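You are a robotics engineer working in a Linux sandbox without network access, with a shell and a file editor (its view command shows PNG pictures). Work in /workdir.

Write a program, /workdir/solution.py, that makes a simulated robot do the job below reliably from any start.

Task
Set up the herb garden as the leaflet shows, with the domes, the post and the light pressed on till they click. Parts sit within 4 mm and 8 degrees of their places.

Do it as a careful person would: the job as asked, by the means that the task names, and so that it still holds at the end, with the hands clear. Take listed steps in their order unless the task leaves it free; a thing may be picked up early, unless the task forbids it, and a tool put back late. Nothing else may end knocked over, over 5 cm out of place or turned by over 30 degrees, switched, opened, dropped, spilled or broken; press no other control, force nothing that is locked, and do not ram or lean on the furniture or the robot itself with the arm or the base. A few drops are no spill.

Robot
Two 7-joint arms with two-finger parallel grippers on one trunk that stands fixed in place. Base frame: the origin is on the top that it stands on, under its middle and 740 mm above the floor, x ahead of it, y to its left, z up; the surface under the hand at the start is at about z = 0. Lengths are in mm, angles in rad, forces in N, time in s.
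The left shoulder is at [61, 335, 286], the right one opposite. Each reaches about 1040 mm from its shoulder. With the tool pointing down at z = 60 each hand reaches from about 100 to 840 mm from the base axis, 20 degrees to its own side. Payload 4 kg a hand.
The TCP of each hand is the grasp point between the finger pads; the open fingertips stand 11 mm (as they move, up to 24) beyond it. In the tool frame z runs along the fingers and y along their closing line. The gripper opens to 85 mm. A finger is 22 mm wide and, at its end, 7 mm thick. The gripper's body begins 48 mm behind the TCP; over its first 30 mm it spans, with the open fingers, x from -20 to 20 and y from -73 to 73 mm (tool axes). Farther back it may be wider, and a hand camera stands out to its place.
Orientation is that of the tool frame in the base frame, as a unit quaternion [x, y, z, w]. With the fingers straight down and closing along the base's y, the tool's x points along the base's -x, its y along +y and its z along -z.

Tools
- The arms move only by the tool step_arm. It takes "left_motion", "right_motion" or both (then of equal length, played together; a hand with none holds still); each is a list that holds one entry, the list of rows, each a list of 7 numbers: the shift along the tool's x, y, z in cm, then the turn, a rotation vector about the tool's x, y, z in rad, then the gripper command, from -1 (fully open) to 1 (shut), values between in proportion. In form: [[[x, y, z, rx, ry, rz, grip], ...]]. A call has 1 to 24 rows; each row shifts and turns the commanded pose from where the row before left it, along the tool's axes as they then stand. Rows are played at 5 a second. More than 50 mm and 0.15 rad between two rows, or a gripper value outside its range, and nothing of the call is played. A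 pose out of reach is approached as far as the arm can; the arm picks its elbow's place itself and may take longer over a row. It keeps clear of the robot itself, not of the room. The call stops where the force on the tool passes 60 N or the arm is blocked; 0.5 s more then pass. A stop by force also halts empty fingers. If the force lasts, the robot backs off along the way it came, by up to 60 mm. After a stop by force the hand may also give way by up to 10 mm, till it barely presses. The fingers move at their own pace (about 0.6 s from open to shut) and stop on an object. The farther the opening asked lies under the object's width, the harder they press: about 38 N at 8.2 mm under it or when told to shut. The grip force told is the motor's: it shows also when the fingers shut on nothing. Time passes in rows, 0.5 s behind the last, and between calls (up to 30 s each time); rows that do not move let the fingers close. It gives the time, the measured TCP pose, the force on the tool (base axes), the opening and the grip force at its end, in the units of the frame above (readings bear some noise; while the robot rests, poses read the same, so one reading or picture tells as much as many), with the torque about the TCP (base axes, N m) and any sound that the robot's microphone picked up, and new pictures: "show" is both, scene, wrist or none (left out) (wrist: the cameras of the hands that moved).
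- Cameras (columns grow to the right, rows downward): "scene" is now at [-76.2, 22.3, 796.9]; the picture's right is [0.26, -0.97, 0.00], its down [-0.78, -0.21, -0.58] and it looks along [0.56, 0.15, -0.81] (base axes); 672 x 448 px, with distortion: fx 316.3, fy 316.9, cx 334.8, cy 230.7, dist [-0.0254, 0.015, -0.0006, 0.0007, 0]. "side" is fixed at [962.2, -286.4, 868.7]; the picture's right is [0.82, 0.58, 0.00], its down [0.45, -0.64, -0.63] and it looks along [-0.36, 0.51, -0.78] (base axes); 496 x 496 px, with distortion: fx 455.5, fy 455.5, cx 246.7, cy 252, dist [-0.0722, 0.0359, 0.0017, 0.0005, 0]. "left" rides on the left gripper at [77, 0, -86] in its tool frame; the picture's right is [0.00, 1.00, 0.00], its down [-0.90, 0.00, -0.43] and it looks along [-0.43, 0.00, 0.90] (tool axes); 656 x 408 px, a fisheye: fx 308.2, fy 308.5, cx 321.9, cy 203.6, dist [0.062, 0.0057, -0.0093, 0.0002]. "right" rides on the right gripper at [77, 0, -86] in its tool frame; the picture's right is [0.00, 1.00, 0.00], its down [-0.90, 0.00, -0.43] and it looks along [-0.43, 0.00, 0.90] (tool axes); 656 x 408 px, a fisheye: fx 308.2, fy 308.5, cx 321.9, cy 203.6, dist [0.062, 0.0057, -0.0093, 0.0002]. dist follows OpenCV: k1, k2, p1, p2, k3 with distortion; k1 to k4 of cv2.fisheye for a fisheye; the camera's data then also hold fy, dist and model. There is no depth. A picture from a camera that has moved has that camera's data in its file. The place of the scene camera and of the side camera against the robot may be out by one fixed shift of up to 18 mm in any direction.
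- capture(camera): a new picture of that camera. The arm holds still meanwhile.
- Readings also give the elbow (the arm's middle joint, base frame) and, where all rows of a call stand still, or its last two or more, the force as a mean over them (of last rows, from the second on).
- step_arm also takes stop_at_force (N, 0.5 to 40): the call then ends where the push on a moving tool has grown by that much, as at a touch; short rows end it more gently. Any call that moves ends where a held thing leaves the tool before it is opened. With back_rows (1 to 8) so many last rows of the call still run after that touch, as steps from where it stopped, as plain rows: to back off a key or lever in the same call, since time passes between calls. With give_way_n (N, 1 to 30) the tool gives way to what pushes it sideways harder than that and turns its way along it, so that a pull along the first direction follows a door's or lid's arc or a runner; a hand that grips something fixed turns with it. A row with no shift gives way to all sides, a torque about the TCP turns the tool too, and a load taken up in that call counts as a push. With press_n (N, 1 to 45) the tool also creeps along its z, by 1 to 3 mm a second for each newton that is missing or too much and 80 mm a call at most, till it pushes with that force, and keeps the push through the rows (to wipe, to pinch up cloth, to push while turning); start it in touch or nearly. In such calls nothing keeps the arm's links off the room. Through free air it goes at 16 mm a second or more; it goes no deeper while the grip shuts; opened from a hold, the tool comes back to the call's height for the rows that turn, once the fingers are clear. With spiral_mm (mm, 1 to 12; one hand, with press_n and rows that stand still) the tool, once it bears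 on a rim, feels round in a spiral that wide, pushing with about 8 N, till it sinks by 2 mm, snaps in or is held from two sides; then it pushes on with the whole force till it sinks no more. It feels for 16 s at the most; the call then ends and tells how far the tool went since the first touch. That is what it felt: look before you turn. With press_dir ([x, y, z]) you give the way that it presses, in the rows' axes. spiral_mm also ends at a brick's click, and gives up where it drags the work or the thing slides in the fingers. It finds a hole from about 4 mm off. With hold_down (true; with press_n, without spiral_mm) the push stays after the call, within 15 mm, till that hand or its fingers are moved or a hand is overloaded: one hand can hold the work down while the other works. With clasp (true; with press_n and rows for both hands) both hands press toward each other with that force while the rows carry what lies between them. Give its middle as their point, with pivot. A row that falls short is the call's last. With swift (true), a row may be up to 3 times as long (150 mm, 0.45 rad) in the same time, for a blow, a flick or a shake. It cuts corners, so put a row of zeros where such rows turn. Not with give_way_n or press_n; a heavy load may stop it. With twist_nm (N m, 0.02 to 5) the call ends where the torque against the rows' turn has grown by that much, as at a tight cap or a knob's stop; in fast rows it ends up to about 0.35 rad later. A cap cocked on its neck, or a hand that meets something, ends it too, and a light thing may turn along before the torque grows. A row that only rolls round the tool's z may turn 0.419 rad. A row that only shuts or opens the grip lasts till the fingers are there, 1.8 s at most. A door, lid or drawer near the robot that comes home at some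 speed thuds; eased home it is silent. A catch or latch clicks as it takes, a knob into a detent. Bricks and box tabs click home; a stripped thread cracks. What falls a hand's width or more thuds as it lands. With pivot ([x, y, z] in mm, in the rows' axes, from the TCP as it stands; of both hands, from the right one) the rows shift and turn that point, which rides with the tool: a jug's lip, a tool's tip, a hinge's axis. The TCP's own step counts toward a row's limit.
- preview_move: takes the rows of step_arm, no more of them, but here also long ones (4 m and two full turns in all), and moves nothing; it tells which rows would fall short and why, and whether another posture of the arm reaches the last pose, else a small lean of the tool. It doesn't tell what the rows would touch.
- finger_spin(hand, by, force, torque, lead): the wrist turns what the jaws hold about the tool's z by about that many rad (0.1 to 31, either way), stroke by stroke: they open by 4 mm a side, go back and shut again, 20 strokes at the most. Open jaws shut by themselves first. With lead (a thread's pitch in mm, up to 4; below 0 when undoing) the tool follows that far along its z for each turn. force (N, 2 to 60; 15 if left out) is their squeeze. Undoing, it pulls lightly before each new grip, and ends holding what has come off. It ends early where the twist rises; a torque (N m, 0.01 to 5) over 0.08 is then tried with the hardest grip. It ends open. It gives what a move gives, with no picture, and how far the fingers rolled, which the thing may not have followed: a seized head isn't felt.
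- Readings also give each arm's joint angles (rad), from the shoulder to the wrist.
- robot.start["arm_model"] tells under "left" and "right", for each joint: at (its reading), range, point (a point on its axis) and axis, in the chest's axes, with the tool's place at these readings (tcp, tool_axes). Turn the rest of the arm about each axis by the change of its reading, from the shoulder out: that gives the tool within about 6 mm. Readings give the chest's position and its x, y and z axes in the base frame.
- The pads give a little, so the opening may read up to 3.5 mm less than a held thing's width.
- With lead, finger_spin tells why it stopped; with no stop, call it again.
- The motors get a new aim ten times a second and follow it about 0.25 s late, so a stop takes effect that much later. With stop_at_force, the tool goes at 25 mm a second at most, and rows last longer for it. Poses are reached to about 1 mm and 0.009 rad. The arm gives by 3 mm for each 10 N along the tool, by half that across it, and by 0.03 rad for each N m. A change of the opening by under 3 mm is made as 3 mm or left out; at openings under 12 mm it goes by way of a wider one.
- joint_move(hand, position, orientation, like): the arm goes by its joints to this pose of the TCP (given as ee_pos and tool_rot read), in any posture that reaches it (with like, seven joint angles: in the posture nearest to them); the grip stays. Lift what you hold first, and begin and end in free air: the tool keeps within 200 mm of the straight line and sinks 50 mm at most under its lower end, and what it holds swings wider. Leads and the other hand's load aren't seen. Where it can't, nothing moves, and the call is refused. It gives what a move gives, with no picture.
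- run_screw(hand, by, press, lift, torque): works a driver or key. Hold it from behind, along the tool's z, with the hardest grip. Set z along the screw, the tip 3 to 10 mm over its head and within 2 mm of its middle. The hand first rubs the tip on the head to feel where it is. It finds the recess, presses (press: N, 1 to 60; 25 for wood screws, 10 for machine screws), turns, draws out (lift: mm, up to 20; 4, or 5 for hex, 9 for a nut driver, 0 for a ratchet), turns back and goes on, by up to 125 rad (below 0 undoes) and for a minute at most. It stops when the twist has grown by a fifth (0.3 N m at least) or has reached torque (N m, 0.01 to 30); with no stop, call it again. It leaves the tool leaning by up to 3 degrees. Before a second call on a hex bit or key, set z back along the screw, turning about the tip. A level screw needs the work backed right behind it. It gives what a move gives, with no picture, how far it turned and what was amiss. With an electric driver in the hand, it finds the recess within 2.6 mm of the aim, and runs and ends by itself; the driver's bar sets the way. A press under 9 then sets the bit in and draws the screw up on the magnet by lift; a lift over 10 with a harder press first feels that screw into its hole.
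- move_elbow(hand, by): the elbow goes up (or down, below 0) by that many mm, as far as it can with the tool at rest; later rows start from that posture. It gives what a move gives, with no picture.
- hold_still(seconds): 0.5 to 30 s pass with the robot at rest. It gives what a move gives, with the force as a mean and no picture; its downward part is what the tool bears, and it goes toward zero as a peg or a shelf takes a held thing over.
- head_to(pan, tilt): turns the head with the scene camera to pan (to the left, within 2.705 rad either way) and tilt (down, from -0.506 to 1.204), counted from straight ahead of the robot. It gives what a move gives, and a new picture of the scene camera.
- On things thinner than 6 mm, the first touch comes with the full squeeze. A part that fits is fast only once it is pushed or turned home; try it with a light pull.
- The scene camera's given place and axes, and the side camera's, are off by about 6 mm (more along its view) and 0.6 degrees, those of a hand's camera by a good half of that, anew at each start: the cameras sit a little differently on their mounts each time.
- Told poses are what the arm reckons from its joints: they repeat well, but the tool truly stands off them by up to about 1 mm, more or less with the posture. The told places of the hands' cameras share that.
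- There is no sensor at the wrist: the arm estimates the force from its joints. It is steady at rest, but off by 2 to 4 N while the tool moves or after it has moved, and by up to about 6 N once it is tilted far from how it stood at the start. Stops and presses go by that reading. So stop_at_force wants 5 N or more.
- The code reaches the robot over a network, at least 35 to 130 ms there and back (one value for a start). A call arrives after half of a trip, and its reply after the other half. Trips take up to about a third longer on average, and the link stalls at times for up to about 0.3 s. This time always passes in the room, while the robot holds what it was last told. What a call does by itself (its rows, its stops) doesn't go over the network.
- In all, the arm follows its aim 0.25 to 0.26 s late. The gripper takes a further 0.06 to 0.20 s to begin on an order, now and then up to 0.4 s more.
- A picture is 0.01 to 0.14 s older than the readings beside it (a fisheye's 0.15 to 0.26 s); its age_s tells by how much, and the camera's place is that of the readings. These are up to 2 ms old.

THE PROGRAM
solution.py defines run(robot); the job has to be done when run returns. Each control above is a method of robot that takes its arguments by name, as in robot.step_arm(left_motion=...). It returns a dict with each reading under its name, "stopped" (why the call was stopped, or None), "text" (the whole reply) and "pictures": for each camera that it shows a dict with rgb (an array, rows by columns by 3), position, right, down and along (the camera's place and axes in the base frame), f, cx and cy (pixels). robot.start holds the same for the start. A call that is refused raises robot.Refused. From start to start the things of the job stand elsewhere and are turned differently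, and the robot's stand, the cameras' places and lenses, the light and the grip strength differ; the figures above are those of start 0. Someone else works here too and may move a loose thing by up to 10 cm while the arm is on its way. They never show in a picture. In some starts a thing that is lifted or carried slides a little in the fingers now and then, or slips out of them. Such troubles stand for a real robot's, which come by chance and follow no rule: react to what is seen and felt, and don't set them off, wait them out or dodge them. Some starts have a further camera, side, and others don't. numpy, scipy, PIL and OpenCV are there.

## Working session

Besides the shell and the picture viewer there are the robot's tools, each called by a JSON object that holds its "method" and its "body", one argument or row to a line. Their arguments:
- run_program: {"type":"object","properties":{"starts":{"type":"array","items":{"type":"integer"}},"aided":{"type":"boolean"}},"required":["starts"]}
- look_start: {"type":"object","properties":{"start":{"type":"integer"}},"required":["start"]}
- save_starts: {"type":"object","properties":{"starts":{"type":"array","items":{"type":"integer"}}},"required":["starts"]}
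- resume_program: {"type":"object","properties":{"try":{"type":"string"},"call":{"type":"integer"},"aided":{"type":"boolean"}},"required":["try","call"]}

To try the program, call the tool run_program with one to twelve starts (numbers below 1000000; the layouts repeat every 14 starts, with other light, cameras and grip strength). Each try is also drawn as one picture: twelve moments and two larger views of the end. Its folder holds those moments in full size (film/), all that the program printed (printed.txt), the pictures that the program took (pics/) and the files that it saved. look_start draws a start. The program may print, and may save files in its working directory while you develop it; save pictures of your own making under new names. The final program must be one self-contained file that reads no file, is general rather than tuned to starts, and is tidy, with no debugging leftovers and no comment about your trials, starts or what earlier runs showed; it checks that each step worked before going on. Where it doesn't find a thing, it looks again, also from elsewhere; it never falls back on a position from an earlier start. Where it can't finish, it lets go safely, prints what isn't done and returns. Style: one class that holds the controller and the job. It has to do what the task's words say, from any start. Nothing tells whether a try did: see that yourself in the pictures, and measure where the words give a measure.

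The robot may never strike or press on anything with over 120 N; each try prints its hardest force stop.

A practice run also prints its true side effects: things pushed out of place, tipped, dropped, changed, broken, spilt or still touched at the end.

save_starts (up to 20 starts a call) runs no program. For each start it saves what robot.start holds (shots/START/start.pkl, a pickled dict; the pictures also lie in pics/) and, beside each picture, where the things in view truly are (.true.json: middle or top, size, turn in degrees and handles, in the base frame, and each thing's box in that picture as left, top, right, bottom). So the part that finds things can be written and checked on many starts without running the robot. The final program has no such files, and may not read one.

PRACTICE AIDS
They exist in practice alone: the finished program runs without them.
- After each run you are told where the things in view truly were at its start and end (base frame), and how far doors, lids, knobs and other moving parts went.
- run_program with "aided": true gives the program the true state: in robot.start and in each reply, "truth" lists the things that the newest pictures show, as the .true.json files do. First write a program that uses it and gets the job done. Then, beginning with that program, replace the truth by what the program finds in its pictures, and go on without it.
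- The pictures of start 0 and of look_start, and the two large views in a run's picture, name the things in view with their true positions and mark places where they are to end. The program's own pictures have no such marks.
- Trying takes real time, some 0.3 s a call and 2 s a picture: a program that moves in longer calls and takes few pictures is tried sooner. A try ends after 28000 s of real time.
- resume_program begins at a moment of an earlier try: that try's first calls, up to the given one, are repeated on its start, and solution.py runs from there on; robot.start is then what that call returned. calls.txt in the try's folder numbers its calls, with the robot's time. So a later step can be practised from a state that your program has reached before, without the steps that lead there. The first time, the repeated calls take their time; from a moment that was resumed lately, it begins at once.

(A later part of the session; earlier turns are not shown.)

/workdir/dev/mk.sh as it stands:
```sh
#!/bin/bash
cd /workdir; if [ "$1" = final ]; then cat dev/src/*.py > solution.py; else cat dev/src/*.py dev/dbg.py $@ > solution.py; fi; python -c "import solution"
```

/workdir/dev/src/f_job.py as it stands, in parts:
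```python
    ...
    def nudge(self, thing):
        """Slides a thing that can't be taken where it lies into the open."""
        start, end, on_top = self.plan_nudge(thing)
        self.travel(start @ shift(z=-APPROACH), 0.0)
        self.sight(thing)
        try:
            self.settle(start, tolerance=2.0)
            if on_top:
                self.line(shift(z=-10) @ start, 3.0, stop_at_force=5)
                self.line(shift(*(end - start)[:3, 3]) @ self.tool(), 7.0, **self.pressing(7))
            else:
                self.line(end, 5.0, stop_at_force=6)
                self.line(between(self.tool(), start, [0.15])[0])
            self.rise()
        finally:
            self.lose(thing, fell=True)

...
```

{"method": "run_program", "body": {
  "starts": [0,11,12],
  "aided": true
}}

```text
start 0: the program ran to its end; ended at 471 s after 219 calls; force stops 0; side effects: none; picture: runs/039_start0/film.png
truly, at the start (base frame, mm): herb garden tank middle [552.0, 225.0, 39.0], turned -87.0 degrees; grow deck middle [743.0, 197.0, 22.0], turned -91.0 degrees; grow basket middle [229.0, 276.0, 36.0], turned 82.0 degrees; peat plug middle [422.0, 279.0, 12.0], turned 127.0 degrees; grow basket middle [357.0, 200.0, 36.0], turned 180.0 degrees; peat plug middle [394.0, 364.0, 28.0], turned 73.0 degrees; grow basket middle [373.0, 127.0, 36.0], turned 44.0 degrees; peat plug middle [284.0, 111.0, 38.0], turned 180.0 degrees; grow dome middle [285.0, 346.0, 25.0], turned 97.0 degrees; grow dome middle [217.0, 201.0, 25.0], turned 180.0 degrees; grow dome middle [216.0, 111.0, 25.0], turned 180.0 degrees; lamp post middle [159.0, 201.0, 24.0], turned 0.0 degrees; grow light middle [958.0, 198.0, 21.0], turned 4.0 degrees; herb garden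 leaflet middle [594.0, -105.0, 133.0], turned 172.0 degrees; herb garden parts board middle [263.0, 201.0, 12.0], turned 180.0 degrees
truly, at the end (base frame, mm): herb garden tank middle [552.0, 225.0, 39.0], turned -87.0 degrees; grow deck middle [743.0, 197.0, 22.0], turned -91.0 degrees; grow basket middle [229.0, 276.0, 36.0], turned 82.0 degrees; peat plug middle [423.0, 267.0, 12.0], turned -95.0 degrees; grow basket middle [357.0, 200.0, 36.0], turned 180.0 degrees; peat plug middle [394.0, 364.0, 28.0], turned 73.0 degrees; grow basket middle [373.0, 127.0, 36.0], turned 44.0 degrees; peat plug middle [284.0, 111.0, 38.0], turned 180.0 degrees; grow dome middle [266.0, -28.0, 15.0], turned -98.0 degrees; grow dome middle [217.0, 201.0, 25.0], turned 180.0 degrees; grow dome middle [216.0, 111.0, 25.0], turned 180.0 degrees; lamp post middle [159.0, 201.0, 24.0], turned 0.0 degrees; grow light middle [958.0, 198.0, 21.0], turned 4.0 degrees; herb garden parts board middle [263.0, 201.0, 12.0], turned 180.0 degrees; herb garden leaflet middle [594.0, -105.0, 133.0], turned 172.0 degrees
end | sim 471 real 383

start 11: the program ran to its end; ended at 170 s after 64 calls; force stops 0; side effects: none; picture: runs/039_start11/film.png
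truly, at the start (base frame, mm): herb garden tank middle [607.0, 170.0, 39.0], turned 87.0 degrees; grow deck middle [800.0, 183.0, 22.0], turned 86.0 degrees; grow basket middle [300.0, 376.0, 19.0], turned 139.0 degrees; peat plug middle [158.0, 323.0, 38.0], turned 15.0 degrees; grow basket middle [396.0, 220.0, 36.0], turned -14.0 degrees; peat plug middle [221.0, 174.0, 38.0], turned 26.0 degrees; grow basket middle [393.0, 139.0, 36.0], turned 78.0 degrees; peat plug middle [302.0, 103.0, 38.0], turned -179.0 degrees; grow dome middle [229.0, 282.0, 25.0], turned -179.0 degrees; grow dome middle [401.0, 348.0, 20.0], turned 24.0 degrees; grow dome middle [234.0, 102.0, 25.0], turned -179.0 degrees; lamp post middle [173.0, 190.0, 24.0], turned 1.0 degrees; grow light middle [1018.0, 182.0, 19.0], turned -28.0 degrees; herb garden leaflet middle [619.0, -95.0, 133.0], turned -176.0 degrees; herb garden parts board middle [277.0, 193.0, 12.0], turned -179.0 degrees
truly, at the end (base frame, mm): herb garden tank middle [607.0, 170.0, 39.0], turned 87.0 degrees; grow deck middle [800.0, 183.0, 22.0], turned 86.0 degrees; grow basket middle [300.0, 376.0, 19.0], turned 139.0 degrees; peat plug middle [158.0, 323.0, 38.0], turned 15.0 degrees; grow basket middle [396.0, 220.0, 36.0], turned -14.0 degrees; peat plug middle [221.0, 174.0, 38.0], turned 26.0 degrees; grow basket middle [393.0, 139.0, 36.0], turned 78.0 degrees; peat plug middle [302.0, 103.0, 38.0], turned -179.0 degrees; grow dome middle [229.0, 282.0, 25.0], turned -179.0 degrees; grow dome middle [401.0, 348.0, 20.0], turned 24.0 degrees; grow dome middle [253.0, 125.0, 25.0], turned -178.0 degrees; lamp post middle [173.0, 190.0, 24.0], turned 1.0 degrees; grow light middle [1018.0, 182.0, 19.0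], turned -28.0 degrees; herb garden parts board middle [277.0, 193.0, 12.0], turned -179.0 degrees; herb garden leaflet middle [619.0, -95.0, 133.0], turned -176.0 degrees
<run_path>.Setback: moved: dome | sim 170 real 177

start 12: the program ran to its end; ended at 432 s after 192 calls; force stops 0; side effects: none; picture: runs/039_start12/film.png
truly, at the start (base frame, mm): herb garden tank middle [575.0, 172.0, 39.0], turned -180.0 degrees; grow deck middle [807.0, 215.0, 22.0], turned -95.0 degrees; grow basket middle [360.0, 273.0, 36.0], turned 73.0 degrees; peat plug middle [435.0, 376.0, 12.0], turned 139.0 degrees; grow basket middle [369.0, 202.0, 36.0], turned -180.0 degrees; peat plug middle [297.0, 202.0, 38.0], turned -180.0 degrees; grow basket middle [393.0, 109.0, 36.0], turned -13.0 degrees; peat plug middle [297.0, 112.0, 38.0], turned -180.0 degrees; grow dome middle [248.0, 349.0, 25.0], turned 89.0 degrees; grow dome middle [160.0, 44.0, 21.0], turned -162.0 degrees; grow dome middle [229.0, 112.0, 25.0], turned -180.0 degrees; lamp post middle [171.0, 202.0, 24.0], turned 0.0 degrees; grow light middle [1024.0, 210.0, 21.0], turned -168.0 degrees; herb garden leaflet middle [599.0, -94.0, 133.0], turned -178.0 degrees; herb garden parts board middle [275.0, 202.0, 12.0], turned -180.0 degrees
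truly, at the end (base frame, mm): herb garden tank middle [575.0, 172.0, 39.0], turned -180.0 degrees; grow deck middle [807.0, 215.0, 22.0], turned -95.0 degrees; grow basket middle [360.0, 273.0, 36.0], turned 73.0 degrees; peat plug middle [457.0, 373.0, 12.0], turned 164.0 degrees; grow basket middle [369.0, 202.0, 36.0], turned -180.0 degrees; peat plug middle [297.0, 202.0, 38.0], turned -180.0 degrees; grow basket middle [393.0, 109.0, 36.0], turned -13.0 degrees; peat plug middle [297.0, 112.0, 38.0], turned -180.0 degrees; grow dome middle [235.0, -21.0, 15.0], turned -42.0 degrees; grow dome middle [160.0, 44.0, 21.0], turned -162.0 degrees; grow dome middle [229.0, 112.0, 25.0], turned -180.0 degrees; lamp post middle [171.0, 202.0, 24.0], turned 0.0 degrees; grow light middle [1024.0, 210.0, 21.0], turned -168.0 degrees; herb garden parts board middle [275.0, 202.0, 12.0], turned -180.0 degrees; herb garden leaflet middle [599.0, -94.0, 133.0], turned -178.0 degrees
end | sim 432 real 349
```

```bash
cd /workdir; for d in runs/039_*; do echo == $d; grep -E "NUDGE|AFTER|LAID|TILT|READY|FETCH|Setback|find_missing|Error|press_n|lay" $d/log.txt | cut -c1-170; done
```

```text
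== runs/039_start0
  62.6 find_missing 12 views up to v11 True []
  62.6 NUDGE plug at [421.5 277.7  12. ] tilt 82.3 yaw 94.6 | err [-0.2  0.5 -0. ] true tilt 82 yaw 127
 104.1      {'press_n': 7} [434.5 230.   42.6] F [-0.6  0.8  0.5] w 0.0  
 132.6 find_missing 4 views up to v16 True ['plug at [422.5 264.5  12.5] tilt 84.0 yaw 95.3 | err [-0.2 -0.7  0.5] true tilt 82 yaw -95']
 132.6 AFTER DRAG plug at [422.5 264.5  12.5] tilt 84.0 yaw 95.3 | err [-0.2 -0.7  0.5] true tilt 82 yaw -95
 132.6 FETCH dome at [284.7 343.6  23.9] tilt 0.0 yaw 160.0 | err [-0.1 -0.6 -1.1] true tilt 0 yaw 97 grip at [  3.1 -11.7  23.2] lean 50 head 85 w 48.0
 175.8 lay 22.38929016407306
 218.8 find_missing 4 views up to v24 True ['dome at [860.4 265.7  30.9] tilt 113.5 yaw -108.7 | err [ 1.7 -0.6 -0.1] true tilt 113 yaw 132']
 218.8 LAID dome at [860.4 265.7  30.9] tilt 113.5 yaw -108.7 | err [ 1.7 -0.6 -0.1] true tilt 113 yaw 132
 218.8 NUDGE dome at [860.4 265.7  30.9] tilt 113.5 yaw -108.7 | err [ 1.7 -0.6 -0.1] true tilt 113 yaw 132
 230.2      {'press_n': 7} [874.2 310.9  75. ] F [-0.8  1.2  2.6] w 0.0  
 255.4 find_missing 4 views up to v29 True ['dome at [839.4 301.6  25.3] tilt 179.9 yaw 101.7 | err [ 0.6 -0.6  0.2] true tilt 180 yaw 102']
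 255.4 AFTER DRAG dome at [839.4 301.6  25.3] tilt 179.9 yaw 101.7 | err [ 0.6 -0.6  0.2] true tilt 180 yaw 102
 255.4 FETCH dome at [839.4 301.6  25.3] tilt 179.9 yaw 101.7 | err [ 0.6 -0.6  0.2] true tilt 180 yaw 102 grip at [  3.3 -12.4   2.6] lean 60 head -3 w 48.0
 301.6 TILT 113.0
 347.5 find_missing 4 views up to v37 True ['dome at [268.8  -4.6  20.8] tilt 113.0 yaw 93.1 | err [-0.9  0.1 -0.3] true tilt 113 yaw -76']
 347.5 FETCH dome at [268.8  -4.6  20.8] tilt 113.0 yaw 93.1 | err [-0.9  0.1 -0.3] true tilt 113 yaw -76 grip at [ 0.  14.3  6.2] lean 8 head 3 w 48.0
 368.1 TILT 113.0
 404.3 find_missing 4 views up to v45 True ['dome at [275.7   3.5  20.4] tilt 112.3 yaw 110.5 | err [-0.1 -0.8 -0.6] true tilt 113 yaw -60']
 404.3 FETCH dome at [275.7   3.5  20.4] tilt 112.3 yaw 110.5 | err [-0.1 -0.8 -0.6] true tilt 113 yaw -60 grip at [ 0.  14.3 13.8] lean 37 head 21 w 48.0
 424.4 TILT 20.000000000000032
 470.8 find_missing 4 views up to v53 True ['dome at [266.1 -30.8  13.9] tilt 0.0 yaw 160.0 | err [ 0.3 -1.1 -1.1] true tilt 0 yaw -98']
 470.8 READY dome at [266.1 -30.8  13.9] tilt 0.0 yaw 160.0 | err [ 0.3 -1.1 -1.1] true tilt 0 yaw -98
== runs/039_start11
  63.3 find_missing 12 views up to v11 True []
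  63.3 NUDGE basket at [302.  376.7  20.9] tilt 72.1 yaw -170.7 | err [ 0.5 -0.5  1.8] true tilt 74 yaw 139
 104.0      {'press_n': 7} [354.8 371.   57. ] F [0.2 0.  0.8] w 0.0  
 134.1 find_missing 4 views up to v16 True ['basket at [301.7 376.7  19.5] tilt 75.2 yaw -170.6 | err [ 0.2 -0.5  0.5] true tilt 74 yaw 139']
 134.1 AFTER DRAG basket at [301.7 376.7  19.5] tilt 75.2 yaw -170.6 | err [ 0.2 -0.5  0.5] true tilt 74 yaw 139
 134.1 FETCH dome at [234.8 102.3  23.9] tilt 0.0 yaw 160.0 | err [-0.7 -0.9 -1.1] true tilt 0 yaw -179 grip at [-3.1 11.7 23.2] lean 50 head -95 w 48.0
    self.say('FETCH', self.cmp(thing), 'grip at', grip.hold[:3, 3], 'lean %.0f head %.0f' % (180 - lean(T), heading_of(T)), 'w', grip.width); super().fetch(thing, grip)
    raise Setback("moved: " + thing.kind.name)
<run_path>.Setback: moved: dome
== runs/039_start12
  72.6 find_missing 12 views up to v11 True []
  72.6 NUDGE plug at [433.  374.6  11.8] tilt 82.6 yaw 149.7 | err [-0.6 -1.5 -0.3] true tilt 82 yaw 139
 114.3      {'press_n': 7} [482.6 374.2  47.6] F [-0.7  0.3  0.9] w 0.0  
 139.9 find_missing 4 views up to v16 True ['plug at [455.1 371.5  11.6] tilt 81.0 yaw 160.7 | err [-0.5 -1.5 -0.4] true tilt 82 yaw 164']
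 139.9 AFTER DRAG plug at [455.1 371.5  11.6] tilt 81.0 yaw 160.7 | err [-0.5 -1.5 -0.4] true tilt 82 yaw 164
 139.9 FETCH dome at [246.4 348.6  23.9] tilt 0.0 yaw 160.0 | err [-0.2 -0.4 -1.2] true tilt 0 yaw 89 grip at [ -0.  -12.1  23.2] lean 50 head 70 w 48.0
 182.9 lay 24.396195074590143
 228.5 find_missing 4 views up to v24 True ['dome at [917.7 100.7  31.6] tilt 113.9 yaw -91.3 | err [ 1.1 -0.3  0.5] true tilt 113 yaw 149']
 228.5 LAID dome at [917.7 100.7  31.6] tilt 113.9 yaw -91.3 | err [ 1.1 -0.3  0.5] true tilt 113 yaw 149
 228.5 NUDGE dome at [917.7 100.7  31.6] tilt 113.9 yaw -91.3 | err [ 1.1 -0.3  0.5] true tilt 113 yaw 149
 239.1      {'press_n': 7} [926.5 145.3  74.7] F [-2.9  2.3  4. ] w 0.0  
 267.1 find_missing 4 views up to v29 True ['dome at [889.3 130.8  25.5] tilt 179.7 yaw 108.3 | err [-0.3 -0.2  0.5] true tilt 180 yaw 104']
 267.1 AFTER DRAG dome at [889.3 130.8  25.5] tilt 179.7 yaw 108.3 | err [-0.3 -0.2  0.5] true tilt 180 yaw 104
 267.1 FETCH dome at [889.3 130.8  25.5] tilt 179.7 yaw 108.3 | err [-0.3 -0.2  0.5] true tilt 180 yaw 104 grip at [ -0.  -10.5  -0.5] lean 45 head 18 w 48.0
 317.1 TILT 113.0
 366.7 find_missing 4 views up to v37 True ['dome at [266.6  -8.7  21.3] tilt 111.6 yaw 93.9 | err [-1.  -0.7  0.3] true tilt 113 yaw -85']
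 366.7 FETCH dome at [266.6  -8.7  21.3] tilt 111.6 yaw 93.9 | err [-1.  -0.7  0.3] true tilt 113 yaw -85 grip at [ 3.7 13.8 13.8] lean 39 head -1 w 48.0
 385.5 TILT 20.00000000000001
 431.8 find_missing 4 views up to v45 True ['dome at [233.2 -22.   13.9] tilt 0.0 yaw 160.0 | err [-0.3 -1.  -1.2] true tilt 0 yaw -42']
 431.8 READY dome at [233.2 -22.   13.9] tilt 0.0 yaw 160.0 | err [-0.3 -1.  -1.2] true tilt 0 yaw -42
```

```bash
cd /workdir; sed -i 's/self.line(shift(z=-10) @ start, 3.0, stop_at_force=5)/self.line(shift(z=-20) @ start, 3.0, stop_at_force=5)/' dev/src/f_job.py; python - <<'EOF'
import cv2,glob,numpy as np
fs=sorted(glob.glob('runs/038_start107/pics/*left*.png')); print(len(fs))
sel=fs[52:76]
ims=[]
for f in sel:
    im=cv2.imread(f)[0:408,60:596]; im=cv2.resize(im,None,fx=.47,fy=.47,interpolation=cv2.INTER_AREA); cv2.putText(im,f.split('/')[-1][:7],(3,14),0,.5,(0,255,255),1); ims.append(im)
cv2.imwrite('/tmp/m.png',np.vstack([np.hstack(ims[i:i+6]) for i in range(0,24,6)]))
EOF
```

```text
99
```

View /tmp/m.png

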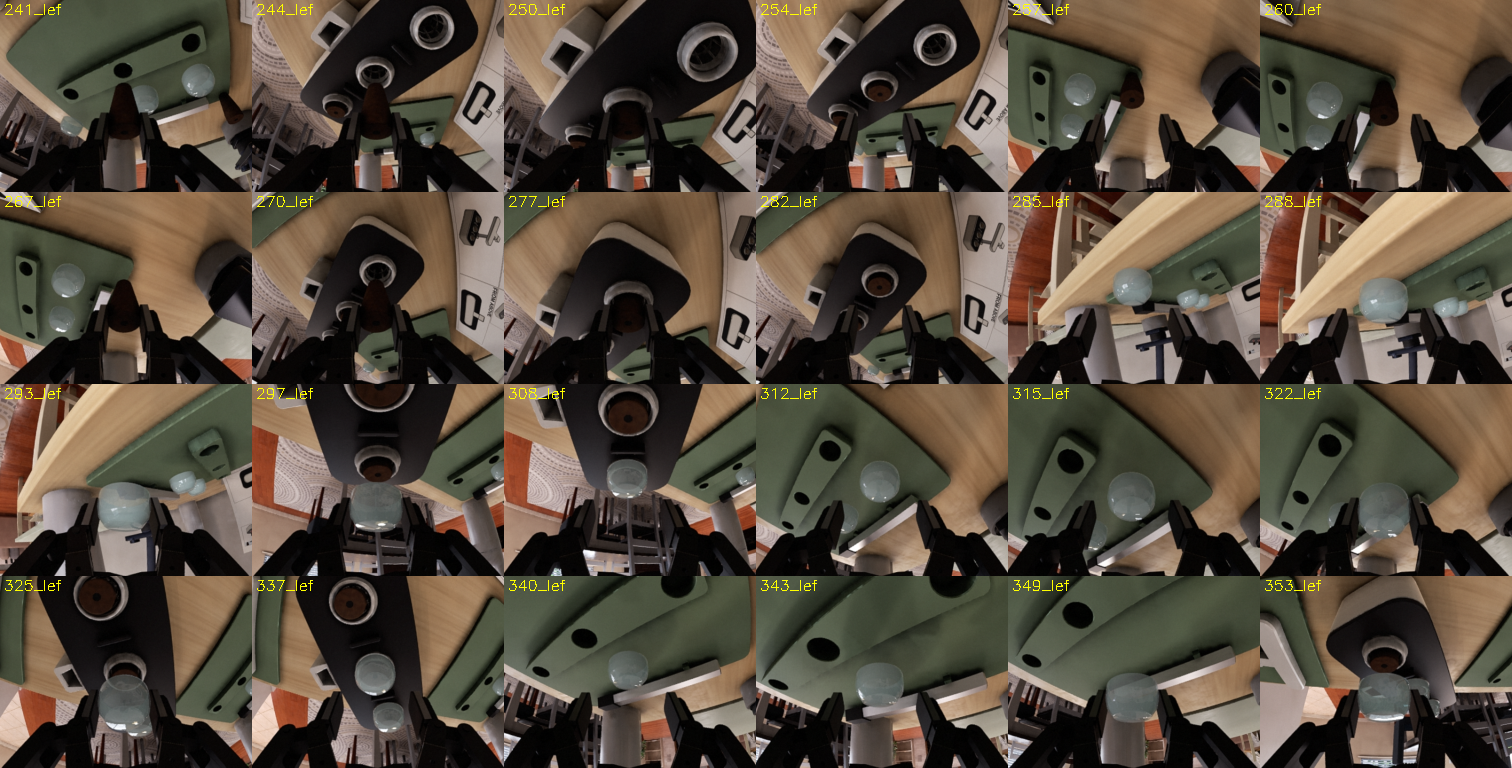

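```bash
cd /workdir; export OMP_NUM_THREADS=1 OPENBLAS_NUM_THREADS=1; (timeout 400 python dev/t31.py "range(300,320)" 240 1080 > /tmp/a.txt 2>&1 &  timeout 400 python dev/t31.py "range(320,340)" 240 1080 > /tmp/b.txt 2>&1; wait); cat /tmp/a.txt /tmp/b.txt | cut -c1-150; dev/mk.sh; awk 'length>120' dev/src/*.py
```

```text
300 tank [569. 165.]  -96 light [1013.  186.]  114 The herb garden  34s D L~ B P D P~ P L
301 tank [607. 175.]  -83 light [1062.  151.] -140 The herb garden  33s D L~ B P D P~ P L
302 tank [541. 211.]  101 light [1010.  167.]    7 The herb garden  30s D L~ B P D P~ P L
303 tank [553. 175.] -176 light [1019.  232.]   70 The herb garden  33s D L~ B P D P~ P L
304 tank [540. 230.]  156 light [1025.  129.]  127 The herb garden  31s D L~ B P D P~ P L
305 tank [580. 183.]  -34 light [1004.  140.] -106 The herb garden  32s D nudge L~ B P D P~ P L
306 tank [554. 167.]   69 light [995. 119.]   37 The herb garden  29s D L~ B P D P~ P L
307 tank [576. 241.]  152 light [1051.  199.]   40 The herb garden  28s D L~ B P D P~ P L
320 tank [553. 173.]  -83 light [999. 248.]  -54 The herb garden  34s D L~ B P D P~ P L
321 tank [573. 241.] -167 light [1075.  199.]  -75 The herb garden  32s D nudge L~ B P D P~ P L
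322 tank [611. 208.]  111 light [1059.  150.] -167 The herb garden  30s D L~ B P D P~ P L
323 tank [532. 222.]   97 light [1019.  189.]  170 The herb garden  30s D L~ B P D P~ P L
324 tank [574. 235.]  -33 light [1016.  166.] -148 The herb garden  30s D L~ B P D P~ P L
325 tank [539. 164.]   90 light [991. 163.]   33 The herb garden  30s D L~ B P D P~ P L
326 tank [562. 219.]   -3 light [1000.  226.] -147 The herb garden  33s D L~ B nudge B P D P~ P L
327 tank [601. 224.]  -66 light [1035.  232.] -177 The herb garden  29s D L~ B P D P~ P L short
```

{"method": "run_program", "body": {
  "starts": [101,108,109,110,111,112,113,114]
}}

```text
start 101: the program ran to its end; ended at 735 s after 473 calls; force stops 0; side effects: none; picture: runs/040_start101/film.png
truly, at the start (base frame, mm): herb garden tank middle [574.0, 232.0, 39.0], turned 1.0 degrees; grow deck middle [809.0, 170.0, 22.0], turned -90.0 degrees; grow basket middle [378.0, 325.0, 36.0], turned 13.0 degrees; peat plug middle [224.0, 363.0, 28.0], turned -168.0 degrees; grow basket middle [369.0, 202.0, 36.0], turned -180.0 degrees; peat plug middle [317.0, 334.0, 38.0], turned 8.0 degrees; grow basket middle [441.0, 99.0, 19.0], turned 79.0 degrees; peat plug middle [164.0, 60.0, 38.0], turned 170.0 degrees; grow dome middle [229.0, 292.0, 25.0], turned 180.0 degrees; grow dome middle [229.0, 202.0, 25.0], turned -180.0 degrees; grow dome middle [229.0, 112.0, 25.0], turned -180.0 degrees; lamp post middle [171.0, 202.0, 24.0], turned 0.0 degrees; grow light middle [1029.0, 161.0, 20.0], turned 7.0 degrees; herb garden leaflet middle [583.0, -106.0, 133.0], turned 177.0 degrees; herb garden parts board middle [275.0, 202.0, 12.0], turned -180.0 degrees
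truly, at the end (base frame, mm): herb garden tank middle [572.0, 233.0, 39.0], turned 1.0 degrees; grow deck middle [573.0, 216.0, 84.0], turned 1.0 degrees; grow basket middle [574.0, 216.0, 69.0], turned -23.0 degrees; peat plug middle [658.0, 216.0, 74.0], turned -97.0 degrees; grow basket middle [659.0, 218.0, 69.0], turned 167.0 degrees; peat plug middle [489.0, 215.0, 74.0], turned -12.0 degrees; grow basket middle [489.0, 215.0, 69.0], turned 96.0 degrees; grow dome middle [574.0, 216.0, 101.0], turned 39.0 degrees; grow dome middle [489.0, 215.0, 101.0], turned -140.0 degrees; grow dome middle [659.0, 218.0, 101.0], turned -128.0 degrees; lamp post middle [571.0, 289.0, 150.0], turned 2.0 degrees; grow light middle [572.0, 247.0, 242.0], turned 2.0 degrees; herb garden leaflet middle [583.0, -106.0, 133.0], turned 177.0 degrees
Setback: the deck doesn't go in
Setback: moved: basket
The herb garden is set up. | sim 735 real 709

start 108: the program ran to its end; ended at 683 s after 455 calls; force stops 0; side effects: none; picture: runs/040_start108/film.png
truly, at the start (base frame, mm): herb garden tank middle [526.0, 233.0, 39.0], turned 90.0 degrees; grow deck middle [753.0, 180.0, 22.0], turned -76.0 degrees; grow basket middle [377.0, 320.0, 36.0], turned -39.0 degrees; peat plug middle [276.0, 316.0, 38.0], turned -166.0 degrees; grow basket middle [351.0, 194.0, 36.0], turned 178.0 degrees; peat plug middle [351.0, 246.0, 38.0], turned -92.0 degrees; grow basket middle [348.0, 104.0, 36.0], turned 178.0 degrees; peat plug middle [276.0, 107.0, 38.0], turned 178.0 degrees; grow dome middle [215.0, 364.0, 21.0], turned -68.0 degrees; grow dome middle [211.0, 199.0, 25.0], turned 178.0 degrees; grow dome middle [208.0, 109.0, 25.0], turned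 178.0 degrees; lamp post middle [154.0, 202.0, 24.0], turned -2.0 degrees; grow light middle [940.0, 276.0, 21.0], turned -26.0 degrees; herb garden leaflet middle [642.0, -105.0, 133.0], turned -178.0 degrees; herb garden parts board middle [257.0, 198.0, 12.0], turned 178.0 degrees
truly, at the end (base frame, mm): herb garden tank middle [526.0, 233.0, 39.0], turned 90.0 degrees; grow deck middle [542.0, 233.0, 84.0], turned -90.0 degrees; grow basket middle [541.0, 149.0, 69.0], turned -105.0 degrees; peat plug middle [544.0, 235.0, 74.0], turned 135.0 degrees; grow basket middle [543.0, 319.0, 69.0], turned -82.0 degrees; peat plug middle [542.0, 319.0, 74.0], turned -76.0 degrees; grow basket middle [543.0, 234.0, 69.0], turned 150.0 degrees; peat plug middle [541.0, 150.0, 74.0], turned -150.0 degrees; grow dome middle [543.0, 234.0, 101.0], turned 171.0 degrees; grow dome middle [541.0, 149.0, 101.0], turned 132.0 degrees; grow dome middle [543.0, 319.0, 101.0], turned -100.0 degrees; lamp post middle [469.0, 233.0, 150.0], turned 90.0 degrees; grow light middle [511.0, 233.0, 242.0], turned 89.0 degrees; herb garden leaflet middle [642.0, -105.0, 133.0], turned -178.0 degrees
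Setback: the dome doesn't click
The herb garden is set up. | sim 683 real 703

start 109: the program ran to its end; ended at 622 s after 431 calls; force stops 0; side effects: none; picture: runs/040_start109/film.png
truly, at the start (base frame, mm): herb garden tank middle [607.0, 170.0, 39.0], turned 87.0 degrees; grow deck middle [800.0, 183.0, 22.0], turned 86.0 degrees; grow basket middle [300.0, 376.0, 19.0], turned 139.0 degrees; peat plug middle [158.0, 323.0, 38.0], turned 15.0 degrees; grow basket middle [396.0, 220.0, 36.0], turned -14.0 degrees; peat plug middle [221.0, 174.0, 38.0], turned 26.0 degrees; grow basket middle [393.0, 139.0, 36.0], turned 78.0 degrees; peat plug middle [302.0, 103.0, 38.0], turned -179.0 degrees; grow dome middle [229.0, 282.0, 25.0], turned -179.0 degrees; grow dome middle [401.0, 348.0, 20.0], turned 24.0 degrees; grow dome middle [234.0, 102.0, 25.0], turned -179.0 degrees; lamp post middle [173.0, 190.0, 24.0], turned 1.0 degrees; grow light middle [1018.0, 182.0, 19.0], turned -28.0 degrees; herb garden leaflet middle [619.0, -95.0, 133.0], turned -176.0 degrees; herb garden parts board middle [277.0, 193.0, 12.0], turned -179.0 degrees
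truly, at the end (base frame, mm): herb garden tank middle [607.0, 170.0, 39.0], turned 87.0 degrees; grow deck middle [624.0, 169.0, 84.0], turned 87.0 degrees; grow basket middle [619.0, 84.0, 69.0], turned -48.0 degrees; peat plug middle [629.0, 255.0, 74.0], turned -97.0 degrees; grow basket middle [625.0, 170.0, 69.0], turned -60.0 degrees; peat plug middle [618.0, 84.0, 74.0], turned 114.0 degrees; grow basket middle [628.0, 255.0, 69.0], turned 39.0 degrees; peat plug middle [624.0, 171.0, 74.0], turned -145.0 degrees; grow dome middle [625.0, 170.0, 101.0], turned -100.0 degrees; grow dome middle [628.0, 255.0, 101.0], turned -61.0 degrees; grow dome middle [619.0, 84.0, 101.0], turned 139.0 degrees; lamp post middle [550.0, 173.0, 150.0], turned 88.0 degrees; grow light middle [592.0, 170.0, 242.0], turned 87.0 degrees; herb garden leaflet middle [619.0, -95.0, 133.0], turned -176.0 degrees
The herb garden is set up. | sim 622 real 630

start 110: the program ran to its end; ended at 658 s after 449 calls; force stops 0; side effects: none; picture: runs/040_start110/film.png
truly, at the start (base frame, mm): herb garden tank middle [575.0, 172.0, 39.0], turned 180.0 degrees; grow deck middle [807.0, 215.0, 22.0], turned -95.0 degrees; grow basket middle [360.0, 273.0, 36.0], turned 72.0 degrees; peat plug middle [435.0, 376.0, 12.0], turned 139.0 degrees; grow basket middle [369.0, 202.0, 36.0], turned -180.0 degrees; peat plug middle [297.0, 202.0, 38.0], turned -180.0 degrees; grow basket middle [393.0, 109.0, 36.0], turned -14.0 degrees; peat plug middle [297.0, 112.0, 38.0], turned -180.0 degrees; grow dome middle [248.0, 349.0, 25.0], turned 89.0 degrees; grow dome middle [160.0, 43.0, 21.0], turned -162.0 degrees; grow dome middle [229.0, 112.0, 25.0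], turned -180.0 degrees; lamp post middle [171.0, 202.0, 24.0], turned 0.0 degrees; grow light middle [1024.0, 210.0, 21.0], turned -168.0 degrees; herb garden leaflet middle [599.0, -94.0, 133.0], turned -178.0 degrees; herb garden parts board middle [275.0, 202.0, 12.0], turned -180.0 degrees
truly, at the end (base frame, mm): herb garden tank middle [575.0, 172.0, 39.0], turned -180.0 degrees; grow deck middle [575.0, 187.0, 84.0], turned -180.0 degrees; grow basket middle [491.0, 187.0, 69.0], turned 66.0 degrees; peat plug middle [661.0, 186.0, 74.0], turned 13.0 degrees; grow basket middle [575.0, 187.0, 69.0], turned -168.0 degrees; peat plug middle [490.0, 188.0, 74.0], turned -163.0 degrees; grow basket middle [660.0, 186.0, 69.0], turned -1.0 degrees; peat plug middle [575.0, 187.0, 74.0], turned -157.0 degrees; grow dome middle [491.0, 187.0, 101.0], turned 93.0 degrees; grow dome middle [660.0, 186.0, 101.0], turned -96.0 degrees; grow dome middle [575.0, 187.0, 101.0], turned -114.0 degrees; lamp post middle [575.0, 115.0, 150.0], turned 180.0 degrees; grow light middle [575.0, 157.0, 242.0], turned 180.0 degrees; herb garden leaflet middle [599.0, -94.0, 133.0], turned -178.0 degrees
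Setback: the arm fell short of its pose
The herb garden is set up. | sim 658 real 670

start 111: the program ran to its end; ended at 660 s after 447 calls; force stops 0; side effects: none; picture: runs/040_start111/film.png
truly, at the start (base frame, mm): herb garden tank middle [583.0, 170.0, 39.0], turned 75.0 degrees; grow deck middle [856.0, 198.0, 22.0], turned -89.0 degrees; grow basket middle [368.0, 282.0, 36.0], turned 35.0 degrees; peat plug middle [272.0, 319.0, 38.0], turned -168.0 degrees; grow basket middle [352.0, 193.0, 36.0], turned -179.0 degrees; peat plug middle [238.0, 241.0, 38.0], turned 69.0 degrees; grow basket middle [354.0, 103.0, 36.0], turned -179.0 degrees; peat plug middle [282.0, 102.0, 38.0], turned -179.0 degrees; grow dome middle [220.0, 158.0, 25.0], turned -50.0 degrees; grow dome middle [154.0, 355.0, 21.0], turned 160.0 degrees; grow dome middle [192.0, 34.0, 23.0], turned 13.0 degrees; lamp post middle [154.0, 190.0, 24.0], turned 1.0 degrees; grow light middle [1008.0, 201.0, 21.0], turned -89.0 degrees; herb garden leaflet middle [601.0, -101.0, 133.0], turned -179.0 degrees; herb garden parts board middle [258.0, 191.0, 12.0], turned -179.0 degrees
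truly, at the end (base frame, mm): herb garden tank middle [584.0, 170.0, 39.0], turned 75.0 degrees; grow deck middle [600.0, 166.0, 84.0], turned -105.0 degrees; grow basket middle [578.0, 83.0, 69.0], turned -26.0 degrees; peat plug middle [622.0, 249.0, 74.0], turned 119.0 degrees; grow basket middle [601.0, 165.0, 69.0], turned 130.0 degrees; peat plug middle [602.0, 166.0, 74.0], turned 12.0 degrees; grow basket middle [622.0, 247.0, 69.0], turned -88.0 degrees; peat plug middle [578.0, 84.0, 74.0], turned -160.0 degrees; grow dome middle [578.0, 83.0, 101.0], turned 29.0 degrees; grow dome middle [601.0, 165.0, 101.0], turned 172.0 degrees; grow dome middle [622.0, 247.0, 101.0], turned 15.0 degrees; lamp post middle [529.0, 184.0, 150.0], turned 75.0 degrees; grow light middle [569.0, 173.0, 242.0], turned 74.0 degrees; herb garden leaflet middle [601.0, -101.0, 133.0], turned -179.0 degrees
Setback: stopped in row 4 (left hand): the arm was blocked; the commanded pose is now the measured one
The herb garden is set up. | sim 660 real 663

start 112: the program ran to its end; ended at 637 s after 436 calls; force stops 0; side effects: none; picture: runs/040_start112/film.png
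truly, at the start (base frame, mm): herb garden tank middle [552.0, 225.0, 39.0], turned -87.0 degrees; grow deck middle [743.0, 197.0, 22.0], turned -91.0 degrees; grow basket middle [229.0, 276.0, 36.0], turned 82.0 degrees; peat plug middle [422.0, 279.0, 12.0], turned 127.0 degrees; grow basket middle [357.0, 200.0, 36.0], turned 180.0 degrees; peat plug middle [394.0, 364.0, 28.0], turned 73.0 degrees; grow basket middle [373.0, 127.0, 36.0], turned 44.0 degrees; peat plug middle [284.0, 111.0, 38.0], turned 180.0 degrees; grow dome middle [285.0, 346.0, 25.0], turned 97.0 degrees; grow dome middle [217.0, 201.0, 25.0], turned 180.0 degrees; grow dome middle [216.0, 111.0, 25.0], turned 180.0 degrees; lamp post middle [159.0, 201.0, 24.0], turned 0.0 degrees; grow light middle [958.0, 198.0, 21.0], turned 4.0 degrees; herb garden leaflet middle [594.0, -105.0, 133.0], turned 172.0 degrees; herb garden parts board middle [263.0, 201.0, 12.0], turned 180.0 degrees
truly, at the end (base frame, mm): herb garden tank middle [552.0, 225.0, 39.0], turned -87.0 degrees; grow deck middle [536.0, 224.0, 84.0], turned -86.0 degrees; grow basket middle [530.0, 309.0, 69.0], turned 162.0 degrees; peat plug middle [529.0, 308.0, 74.0], turned 128.0 degrees; grow basket middle [542.0, 138.0, 69.0], turned 162.0 degrees; peat plug middle [534.0, 223.0, 74.0], turned 49.0 degrees; grow basket middle [536.0, 223.0, 69.0], turned 22.0 degrees; peat plug middle [542.0, 139.0, 74.0], turned -158.0 degrees; grow dome middle [530.0, 309.0, 101.0], turned 69.0 degrees; grow dome middle [536.0, 223.0, 101.0], turned 155.0 degrees; grow dome middle [542.0, 138.0, 101.0], turned -172.0 degrees; lamp post middle [609.0, 229.0, 150.0], turned -87.0 degrees; grow light middle [566.0, 226.0,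 241.0], turned -87.0 degrees; herb garden leaflet middle [594.0, -105.0, 133.0], turned 172.0 degrees
The herb garden is set up. | sim 637 real 688

start 113: the program ran to its end; ended at 1015 s after 535 calls; force stops 0; side effects: none; picture: runs/040_start113/film.png
truly, at the start (base frame, mm): herb garden tank middle [561.0, 208.0, 39.0], turned 103.0 degrees; grow deck middle [805.0, 265.0, 22.0], turned -95.0 degrees; grow basket middle [394.0, 325.0, 36.0], turned -95.0 degrees; peat plug middle [292.0, 293.0, 38.0], turned 104.0 degrees; grow basket middle [406.0, 214.0, 36.0], turned -74.0 degrees; peat plug middle [323.0, 202.0, 38.0], turned 179.0 degrees; grow basket middle [393.0, 111.0, 36.0], turned 179.0 degrees; peat plug middle [321.0, 112.0, 38.0], turned 179.0 degrees; grow dome middle [303.0, 362.0, 22.0], turned 119.0 degrees; grow dome middle [255.0, 204.0, 25.0], turned 179.0 degrees; grow dome middle [253.0, 114.0, 25.0], turned 179.0 degrees; lamp post middle [197.0, 205.0, 24.0], turned -1.0 degrees; grow light middle [968.0, 176.0, 21.0], turned 82.0 degrees; herb garden leaflet middle [512.0, -104.0, 133.0], turned -173.0 degrees; herb garden parts board middle [301.0, 203.0, 12.0], turned 179.0 degrees
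truly, at the end (base frame, mm): herb garden tank middle [561.0, 208.0, 39.0], turned 103.0 degrees; grow deck middle [577.0, 213.0, 84.0], turned -77.0 degrees; grow basket middle [531.0, 251.0, 105.0], turned 119.0 degrees; peat plug middle [556.0, 295.0, 74.0], turned 118.0 degrees; grow basket middle [598.0, 130.0, 69.0], turned -110.0 degrees; peat plug middle [522.0, 246.0, 104.0], turned 117.0 degrees; grow basket middle [557.0, 296.0, 69.0], turned 176.0 degrees; peat plug middle [598.0, 129.0, 74.0], turned -167.0 degrees; grow dome middle [504.0, 235.0, 109.0], turned -66.0 degrees; grow dome middle [557.0, 296.0, 101.0], turned -73.0 degrees; grow dome middle [598.0, 130.0, 101.0], turned -162.0 degrees; lamp post middle [505.0, 195.0, 150.0], turned 103.0 degrees; grow light middle [546.0, 205.0, 242.0], turned 104.0 degrees; herb garden leaflet middle [512.0, -104.0, 133.0], turned -173.0 degrees
Setback: stopped in row 4 (left hand): the held thing left the tool; the commanded pose is now the measured on
Stopping: not found: basket
Not done: basket, dome | sim 1015 real 1978

start 114: the program ran to its end; ended at 606 s after 418 calls; force stops 0; side effects: none; picture: runs/040_start114/film.png
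truly, at the start (base frame, mm): herb garden tank middle [596.0, 244.0, 39.0], turned 61.0 degrees; grow deck middle [824.0, 213.0, 22.0], turned -92.0 degrees; grow basket middle [190.0, 348.0, 36.0], turned 127.0 degrees; peat plug middle [297.0, 292.0, 38.0], turned -180.0 degrees; grow basket middle [240.0, 127.0, 36.0], turned -43.0 degrees; peat plug middle [297.0, 202.0, 38.0], turned -180.0 degrees; grow basket middle [348.0, 121.0, 36.0], turned 89.0 degrees; peat plug middle [236.0, 268.0, 38.0], turned -84.0 degrees; grow dome middle [271.0, 348.0, 25.0], turned -176.0 degrees; grow dome middle [229.0, 202.0, 25.0], turned -180.0 degrees; grow dome middle [421.0, 118.0, 21.0], turned -92.0 degrees; lamp post middle [171.0, 202.0, 24.0], turned 0.0 degrees; grow light middle [997.0, 172.0, 21.0], turned 100.0 degrees; herb garden leaflet middle [541.0, -102.0, 133.0], turned 169.0 degrees; herb garden parts board middle [275.0, 202.0, 12.0], turned -180.0 degrees
truly, at the end (base frame, mm): herb garden tank middle [596.0, 244.0, 39.0], turned 61.0 degrees; grow deck middle [610.0, 236.0, 84.0], turned -119.0 degrees; grow basket middle [569.0, 161.0, 69.0], turned -9.0 degrees; peat plug middle [611.0, 236.0, 74.0], turned 140.0 degrees; grow basket middle [610.0, 235.0, 69.0], turned 31.0 degrees; peat plug middle [568.0, 160.0, 74.0], turned -135.0 degrees; grow basket middle [652.0, 309.0, 69.0], turned 158.0 degrees; peat plug middle [653.0, 310.0, 74.0], turned -140.0 degrees; grow dome middle [652.0, 309.0, 101.0], turned 115.0 degrees; grow dome middle [611.0, 235.0, 101.0], turned 141.0 degrees; grow dome middle [569.0, 161.0, 101.0], turned -34.0 degrees; lamp post middle [546.0, 272.0, 150.0], turned 61.0 degrees; grow light middle [583.0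, 251.0, 242.0], turned 61.0 degrees; herb garden leaflet middle [541.0, -102.0, 133.0], turned 169.0 degrees
The herb garden is set up. | sim 606 real 634
```

```bash
cd /workdir; grep -n "" runs/040_start113/log.txt | awk -F: 'BEGIN{p=0} /FETCH dome/{p=1} p' | cut -c1-200 | grep -v "follow v.* garden$" | tail -75
```

```text
143: 404.6 INSERT dome 7 lean 10 head -32
144: 409.0   in hand v70 agree 0.82/34 w 44.7 [ 0.4  0.1 -0.1] [ 0.   0.1 -0.1] dome at [594.8 127.1 141.7] tilt 0.1 yaw 178.2
146: 414.1      {'stop_at_force': 7} off [-0.2  0.1  7.6] F [-0.5 -0.2  1.2] w 48.1 stopped in row 5 (left hand): the force on the tool changed by as much as was asked; the c 
147: 416.3      {'press_n': 10} off [0.1 0.1 7.5] F [-1.1 -0.6  9.5] w 48.1  
148: 421.0      {'press_n': 12, 'spiral_mm': 4} off [0.7 2.7 0.7] F [-0.5 -0.8  1.8] w 48.1 stopped in row 2 (left hand): it sank and bears again, or is held from two sides; the comm 
149: 421.0        heard: snap ['dome', 'dome', 'dome']
150: 422.7      {'press_n': 22} off [ 0.9  2.  -1.1] F [-8.2  1.6 21.5] w 48.1  
151: 424.1      {'press_n': 3} off [ 0.9  1.9 -0.9] F [-1.4 -1.   2.6] w 48.1  
153: 427.9   follow v71 True agree 0.70->0.85/44 moved [1.4 1.2 1.1] 0.5 dome at [596.  129.3 100.6] tilt 0.5 yaw 178.2
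154: 427.9 choose 2.0s cost 30.2 spot
155: 427.9 FETCH post at [195.4 203.4  23.5] tilt 89.8 yaw -1.2 grip at [  0.   14.2 100.2] lean 20 head -91 w 24
156: 435.2   follow v72 True agree 0.69->0.73/98 moved [0.8 2.4 0. ] 0.3 post at [195.8 205.9  23.5] tilt 89.9 yaw -1.4
157: 438.4   follow v73 True agree 0.74->0.73/90 moved [-0.2  0.2  0. ] 0.1 post at [195.6 206.1  23.4] tilt 89.9 yaw -1.5
158: 443.8   in hand v74 agree 0.71/69 w 22.1 [0.3 0.  0.4] [ 0.1 -0.8 -0.3] post at [195.5 205.7  67.8] tilt 90.9 yaw -1.1
159: 443.8 SETDOWN [810.4 236.5  10. ] 31
160: 454.8   in hand v75 agree 0.86/75 w 22.1 [0.7 0.3 0.7] [-0.2  0.  -0.3] post at [810.5 234.3 154.3] tilt 0.5 yaw 30.3
161: 458.7   in hand v76 agree 0.88/63 w 22.1 [0.3 1.6 0.3] [ 5.5 -0.4 -1.4] post at [810.1 236.6 118.2] tilt 0.9 yaw 36.4
162: 461.9      {'stop_at_force': 5} [804.2 251.4 109.2] F [-0.4 -2.6  3. ] w 22.1  
163: 466.6   follow v77 True agree 0.82->0.84/99 moved [ 0.1 -0.8 -0. ] 1.7 post at [810.9 235.2 109.5] tilt 0.1 yaw 29.1
164: 466.6 choose 0.3s cost 4.0 
165: 466.6 FETCH post at [810.9 235.2 109.5] tilt 0.1 yaw 29.1 grip at [ -3.8   0.  198.4] lean 20 head 29 w 14.0
166: 475.2   follow v78 True agree 0.79->0.89/20 moved [-0.7  1.2 -0. ] 0.2 post at [810.2 236.4 109.5] tilt 0.1 yaw 28.9
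167: 478.4   follow v79 True agree 0.77->0.78/28 moved [ 0.3 -0.1 -0. ] 0.1 post at [810.4 236.3 109.5] tilt 0.1 yaw 29.0
168: 484.8   in hand v80 agree 0.76/16 w 13.3 [-0.2  0.  -0.1] [-0.1  0.2 -0. ] post at [810.6 235.9 154.5] tilt 0.5 yaw 29.0
169: 484.8 INSERT post 10 lean 20 head 103
170: 490.5   in hand v81 agree 0.80/17 w 13.3 [ 0.1  0.  -0. ] [0.  0.1 0.1] post at [504.6 195.  203.6] tilt 0.3 yaw 102.8
172: 496.9      {'stop_at_force': 7} off [-0.7 -0.7  1.4] F [-0.9 -0.2  0.4] w 12.7 stopped in row 10 (left hand): the force on the tool changed by as much as was asked; the  
173: 496.9        heard: snap ['post', 'dome', 'dome', 'dome']
174: 498.7      {'press_n': 30} off [ 1.5 -0.4 -0.1] F [-4.9 -1.7 29.3] w 12.7  
175: 500.1      {'press_n': 3} off [-0.4 -1.  -0.1] F [-1.3 -1.5  2.1] w 12.7  
177: 503.8   follow v82 True agree 0.83->0.86/19 moved [-0.3  0.9 -0.2] 0.4 post at [504.5 194.6 148.9] tilt 0.4 yaw 103.5
178: 503.8 choose 0.1s cost 4.3 
179: 521.9   follow v85 True agree 0.63->0.65/595 moved [-0.   0.5 -0.7] 0.3 tank at [560.4 208.1  38.4] tilt 0.0 yaw 103.5
180: 521.9 post top [504.4 194.6 249. ] -> [504.2 194.1 248.7] post at [504.3 194.4 149.2] tilt 0.2 yaw 103.1
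181: 521.9 FETCH light at [967.1 174.6  21. ] tilt 0.0 yaw 82.4 grip at [ 0.  85.2 29.7] lean 30 head -8 w 38.0
182: 527.2   follow v86 True agree 0.88->0.91/141 moved [-0.6 -0.1 -0.3] 0.2 light at [966.5 174.5  20.8] tilt 0.2 yaw 82.3
183: 530.2   follow v87 True agree 0.91->0.92/142 moved [ 0.2 -0.2 -0.1] 0.1 light at [966.8 174.3  20.8] tilt 0.3 yaw 82.3
184: 535.4      {} [912.8 181.6  84.4] F [-0.9 -3.6 -0.4] w 0.0 stopped in row 4 (left hand): the held thing left the tool; the commanded pose is now the  
185:Setback: stopped in row 4 (left hand): the held thing left the tool; the commanded pose is now the measured one
186: 562.3   follow v91 False agree 0.26->0.26/19 moved [0. 0. 0.] 0.0 light at [545.9 203.8 242.7] tilt 0.2 yaw 103.1
187: 562.3   follow v91 False agree 0.14->0.14/314 moved [0. 0. 0.] 0.0 light at [966.9 174.3  65.9] tilt 0.2 yaw 82.5
188: 562.3 find_missing 4 views up to v91 True ['light at [954.2 179.6  21.6] tilt 1.1 yaw 80.2']
189: 562.3 choose 0.1s cost 11.8 
190: 606.9   follow v94 True agree 0.63->0.63/584 moved [-0.1 -0.1 -0.2] 0.1 tank at [560.3 208.   38.2] tilt 0.0 yaw 103.5
191: 606.9 post top [504.2 194.1 248.7] -> [504.1 194.  248.4] post at [504.2 194.2 148.9] tilt 0.2 yaw 103.6
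192: 606.9 FETCH light at [954.2 179.6  21.6] tilt 1.1 yaw 80.2 grip at [ 0.  85.2 29.7] lean 29 head -10 w 38.0
193: 613.0   follow v95 True agree 0.90->0.91/141 moved [ 0.  -0.4 -0.2] 0.2 light at [954.3 179.3  21.5] tilt 1.1 yaw 80.0
194: 616.3   follow v96 True agree 0.92->0.92/142 moved [ 0.1  0.  -0.2] 0.1 light at [954.4 179.3  21.4] tilt 1.2 yaw 80.0
195: 624.1   in hand v97 agree 0.89/133 w 38.0 [ 0.  -0.2  0. ] [-0.4  0.3  0.1] light at [953.8 179.1  66.5] tilt 0.8 yaw 79.8
196: 624.1 INSERT light 11 lean 30 head 14
197: 630.5   in hand v98 agree 0.74/133 w 38.0 [0.3 0.  0.1] [-0.  -0.1 -0.1] light at [546.2 203.5 281.9] tilt 0.2 yaw 103.3
199: 634.1      {'stop_at_force': 7} off [ 0.9  0.6 18.5] F [-1.2 -2.3 -1.3] w 38.0 stopped in row 4 (left hand): the force on the tool changed by as much as was asked; the c 
200: 636.2      {'press_n': 10} off [ 0.6  0.1 17. ] F [-5.2 -2.2  7.4] w 38.0  
201: 639.0      {'press_n': 12, 'spiral_mm': 4} off [-0.2  0.4  6.3] F [-0.3 -2.7  1. ] w 38.0 stopped in row 2 (left hand): it sank and bears again, or is held from two sides; the comm 
202: 639.0        heard: snap ['post', 'light', 'dome', 'dome', 'dome']
203: 640.7      {'press_n': 34} off [ 1.1  0.6 -0.8] F [-9.8  1.7 30.2] w 38.0  
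204: 642.1      {'press_n': 3} off [ 0.5  0.8 -0.6] F [ 0.3 -2.3  1.6] w 38.0  
206: 646.0   follow v99 True agree 0.52->0.81/142 moved [-1.6  0.  -2.9] 3.1 light at [545.3 204.2 241.1] tilt 3.0 yaw 104.0
207: 663.1   follow v102 True agree 0.66->0.66/1025 moved [ 0.1 -0.4 -0. ] 0.0 tank at [560.4 207.6  38.2] tilt 0.0 yaw 103.6
208: 663.1 garden tank 0.65/158 deck 0.85/216 post 0.82/90 light 0.59/242 basket 0.53/36 plug 0.00/0 dome 0.71/68 basket 0.74/35 plug 0.00/0 dome 0.73/69 basket 0.22/40 plug 0.00/0 dome 0.23/70
209: 663.1 review False
210: 691.4   follow v106 False agree 0.26->0.26/106 moved [0. 0. 0.] 0.0 basket at [575.6 211.   68.2] tilt 0.0 yaw 103.5
211: 691.4 find_missing 4 views up to v106 False ['lost', 'lost']
212: 772.4   follow v118 False agree 0.27->0.27/183 moved [0. 0. 0.] 0.0 basket at [575.6 211.   68.2] tilt 0.0 yaw 103.5
213: 772.4 find_missing 16 views up to v118 False ['lost', 'dome at [503.5 233.4 109.4] tilt 82.4 yaw -58.9']
214: 839.8   follow v124 False agree 0.28->0.28/227 moved [0. 0. 0.] 0.0 basket at [575.6 211.   68.2] tilt 0.0 yaw 103.5
215: 839.8 find_missing 22 views up to v124 False ['lost']
216: 911.3   follow v130 False agree 0.28->0.28/297 moved [0. 0. 0.] 0.0 basket at [575.6 211.   68.2] tilt 0.0 yaw 103.5
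217: 911.3 find_missing 28 views up to v130 False ['lost']
218: 982.1   follow v136 False agree 0.27->0.27/354 moved [0. 0. 0.] 0.0 basket at [575.6 211.   68.2] tilt 0.0 yaw 103.5
219: 982.1 find_missing 34 views up to v136 False ['lost']
220: 982.1   follow v136 False agree 0.27->0.27/354 moved [0. 0. 0.] 0.0 basket at [575.6 211.   68.2] tilt 0.0 yaw 103.5
221: 982.1 find_missing 34 views up to v136 False ['lost']
222:Stopping: not found: basket
223:Not done: basket, dome
```

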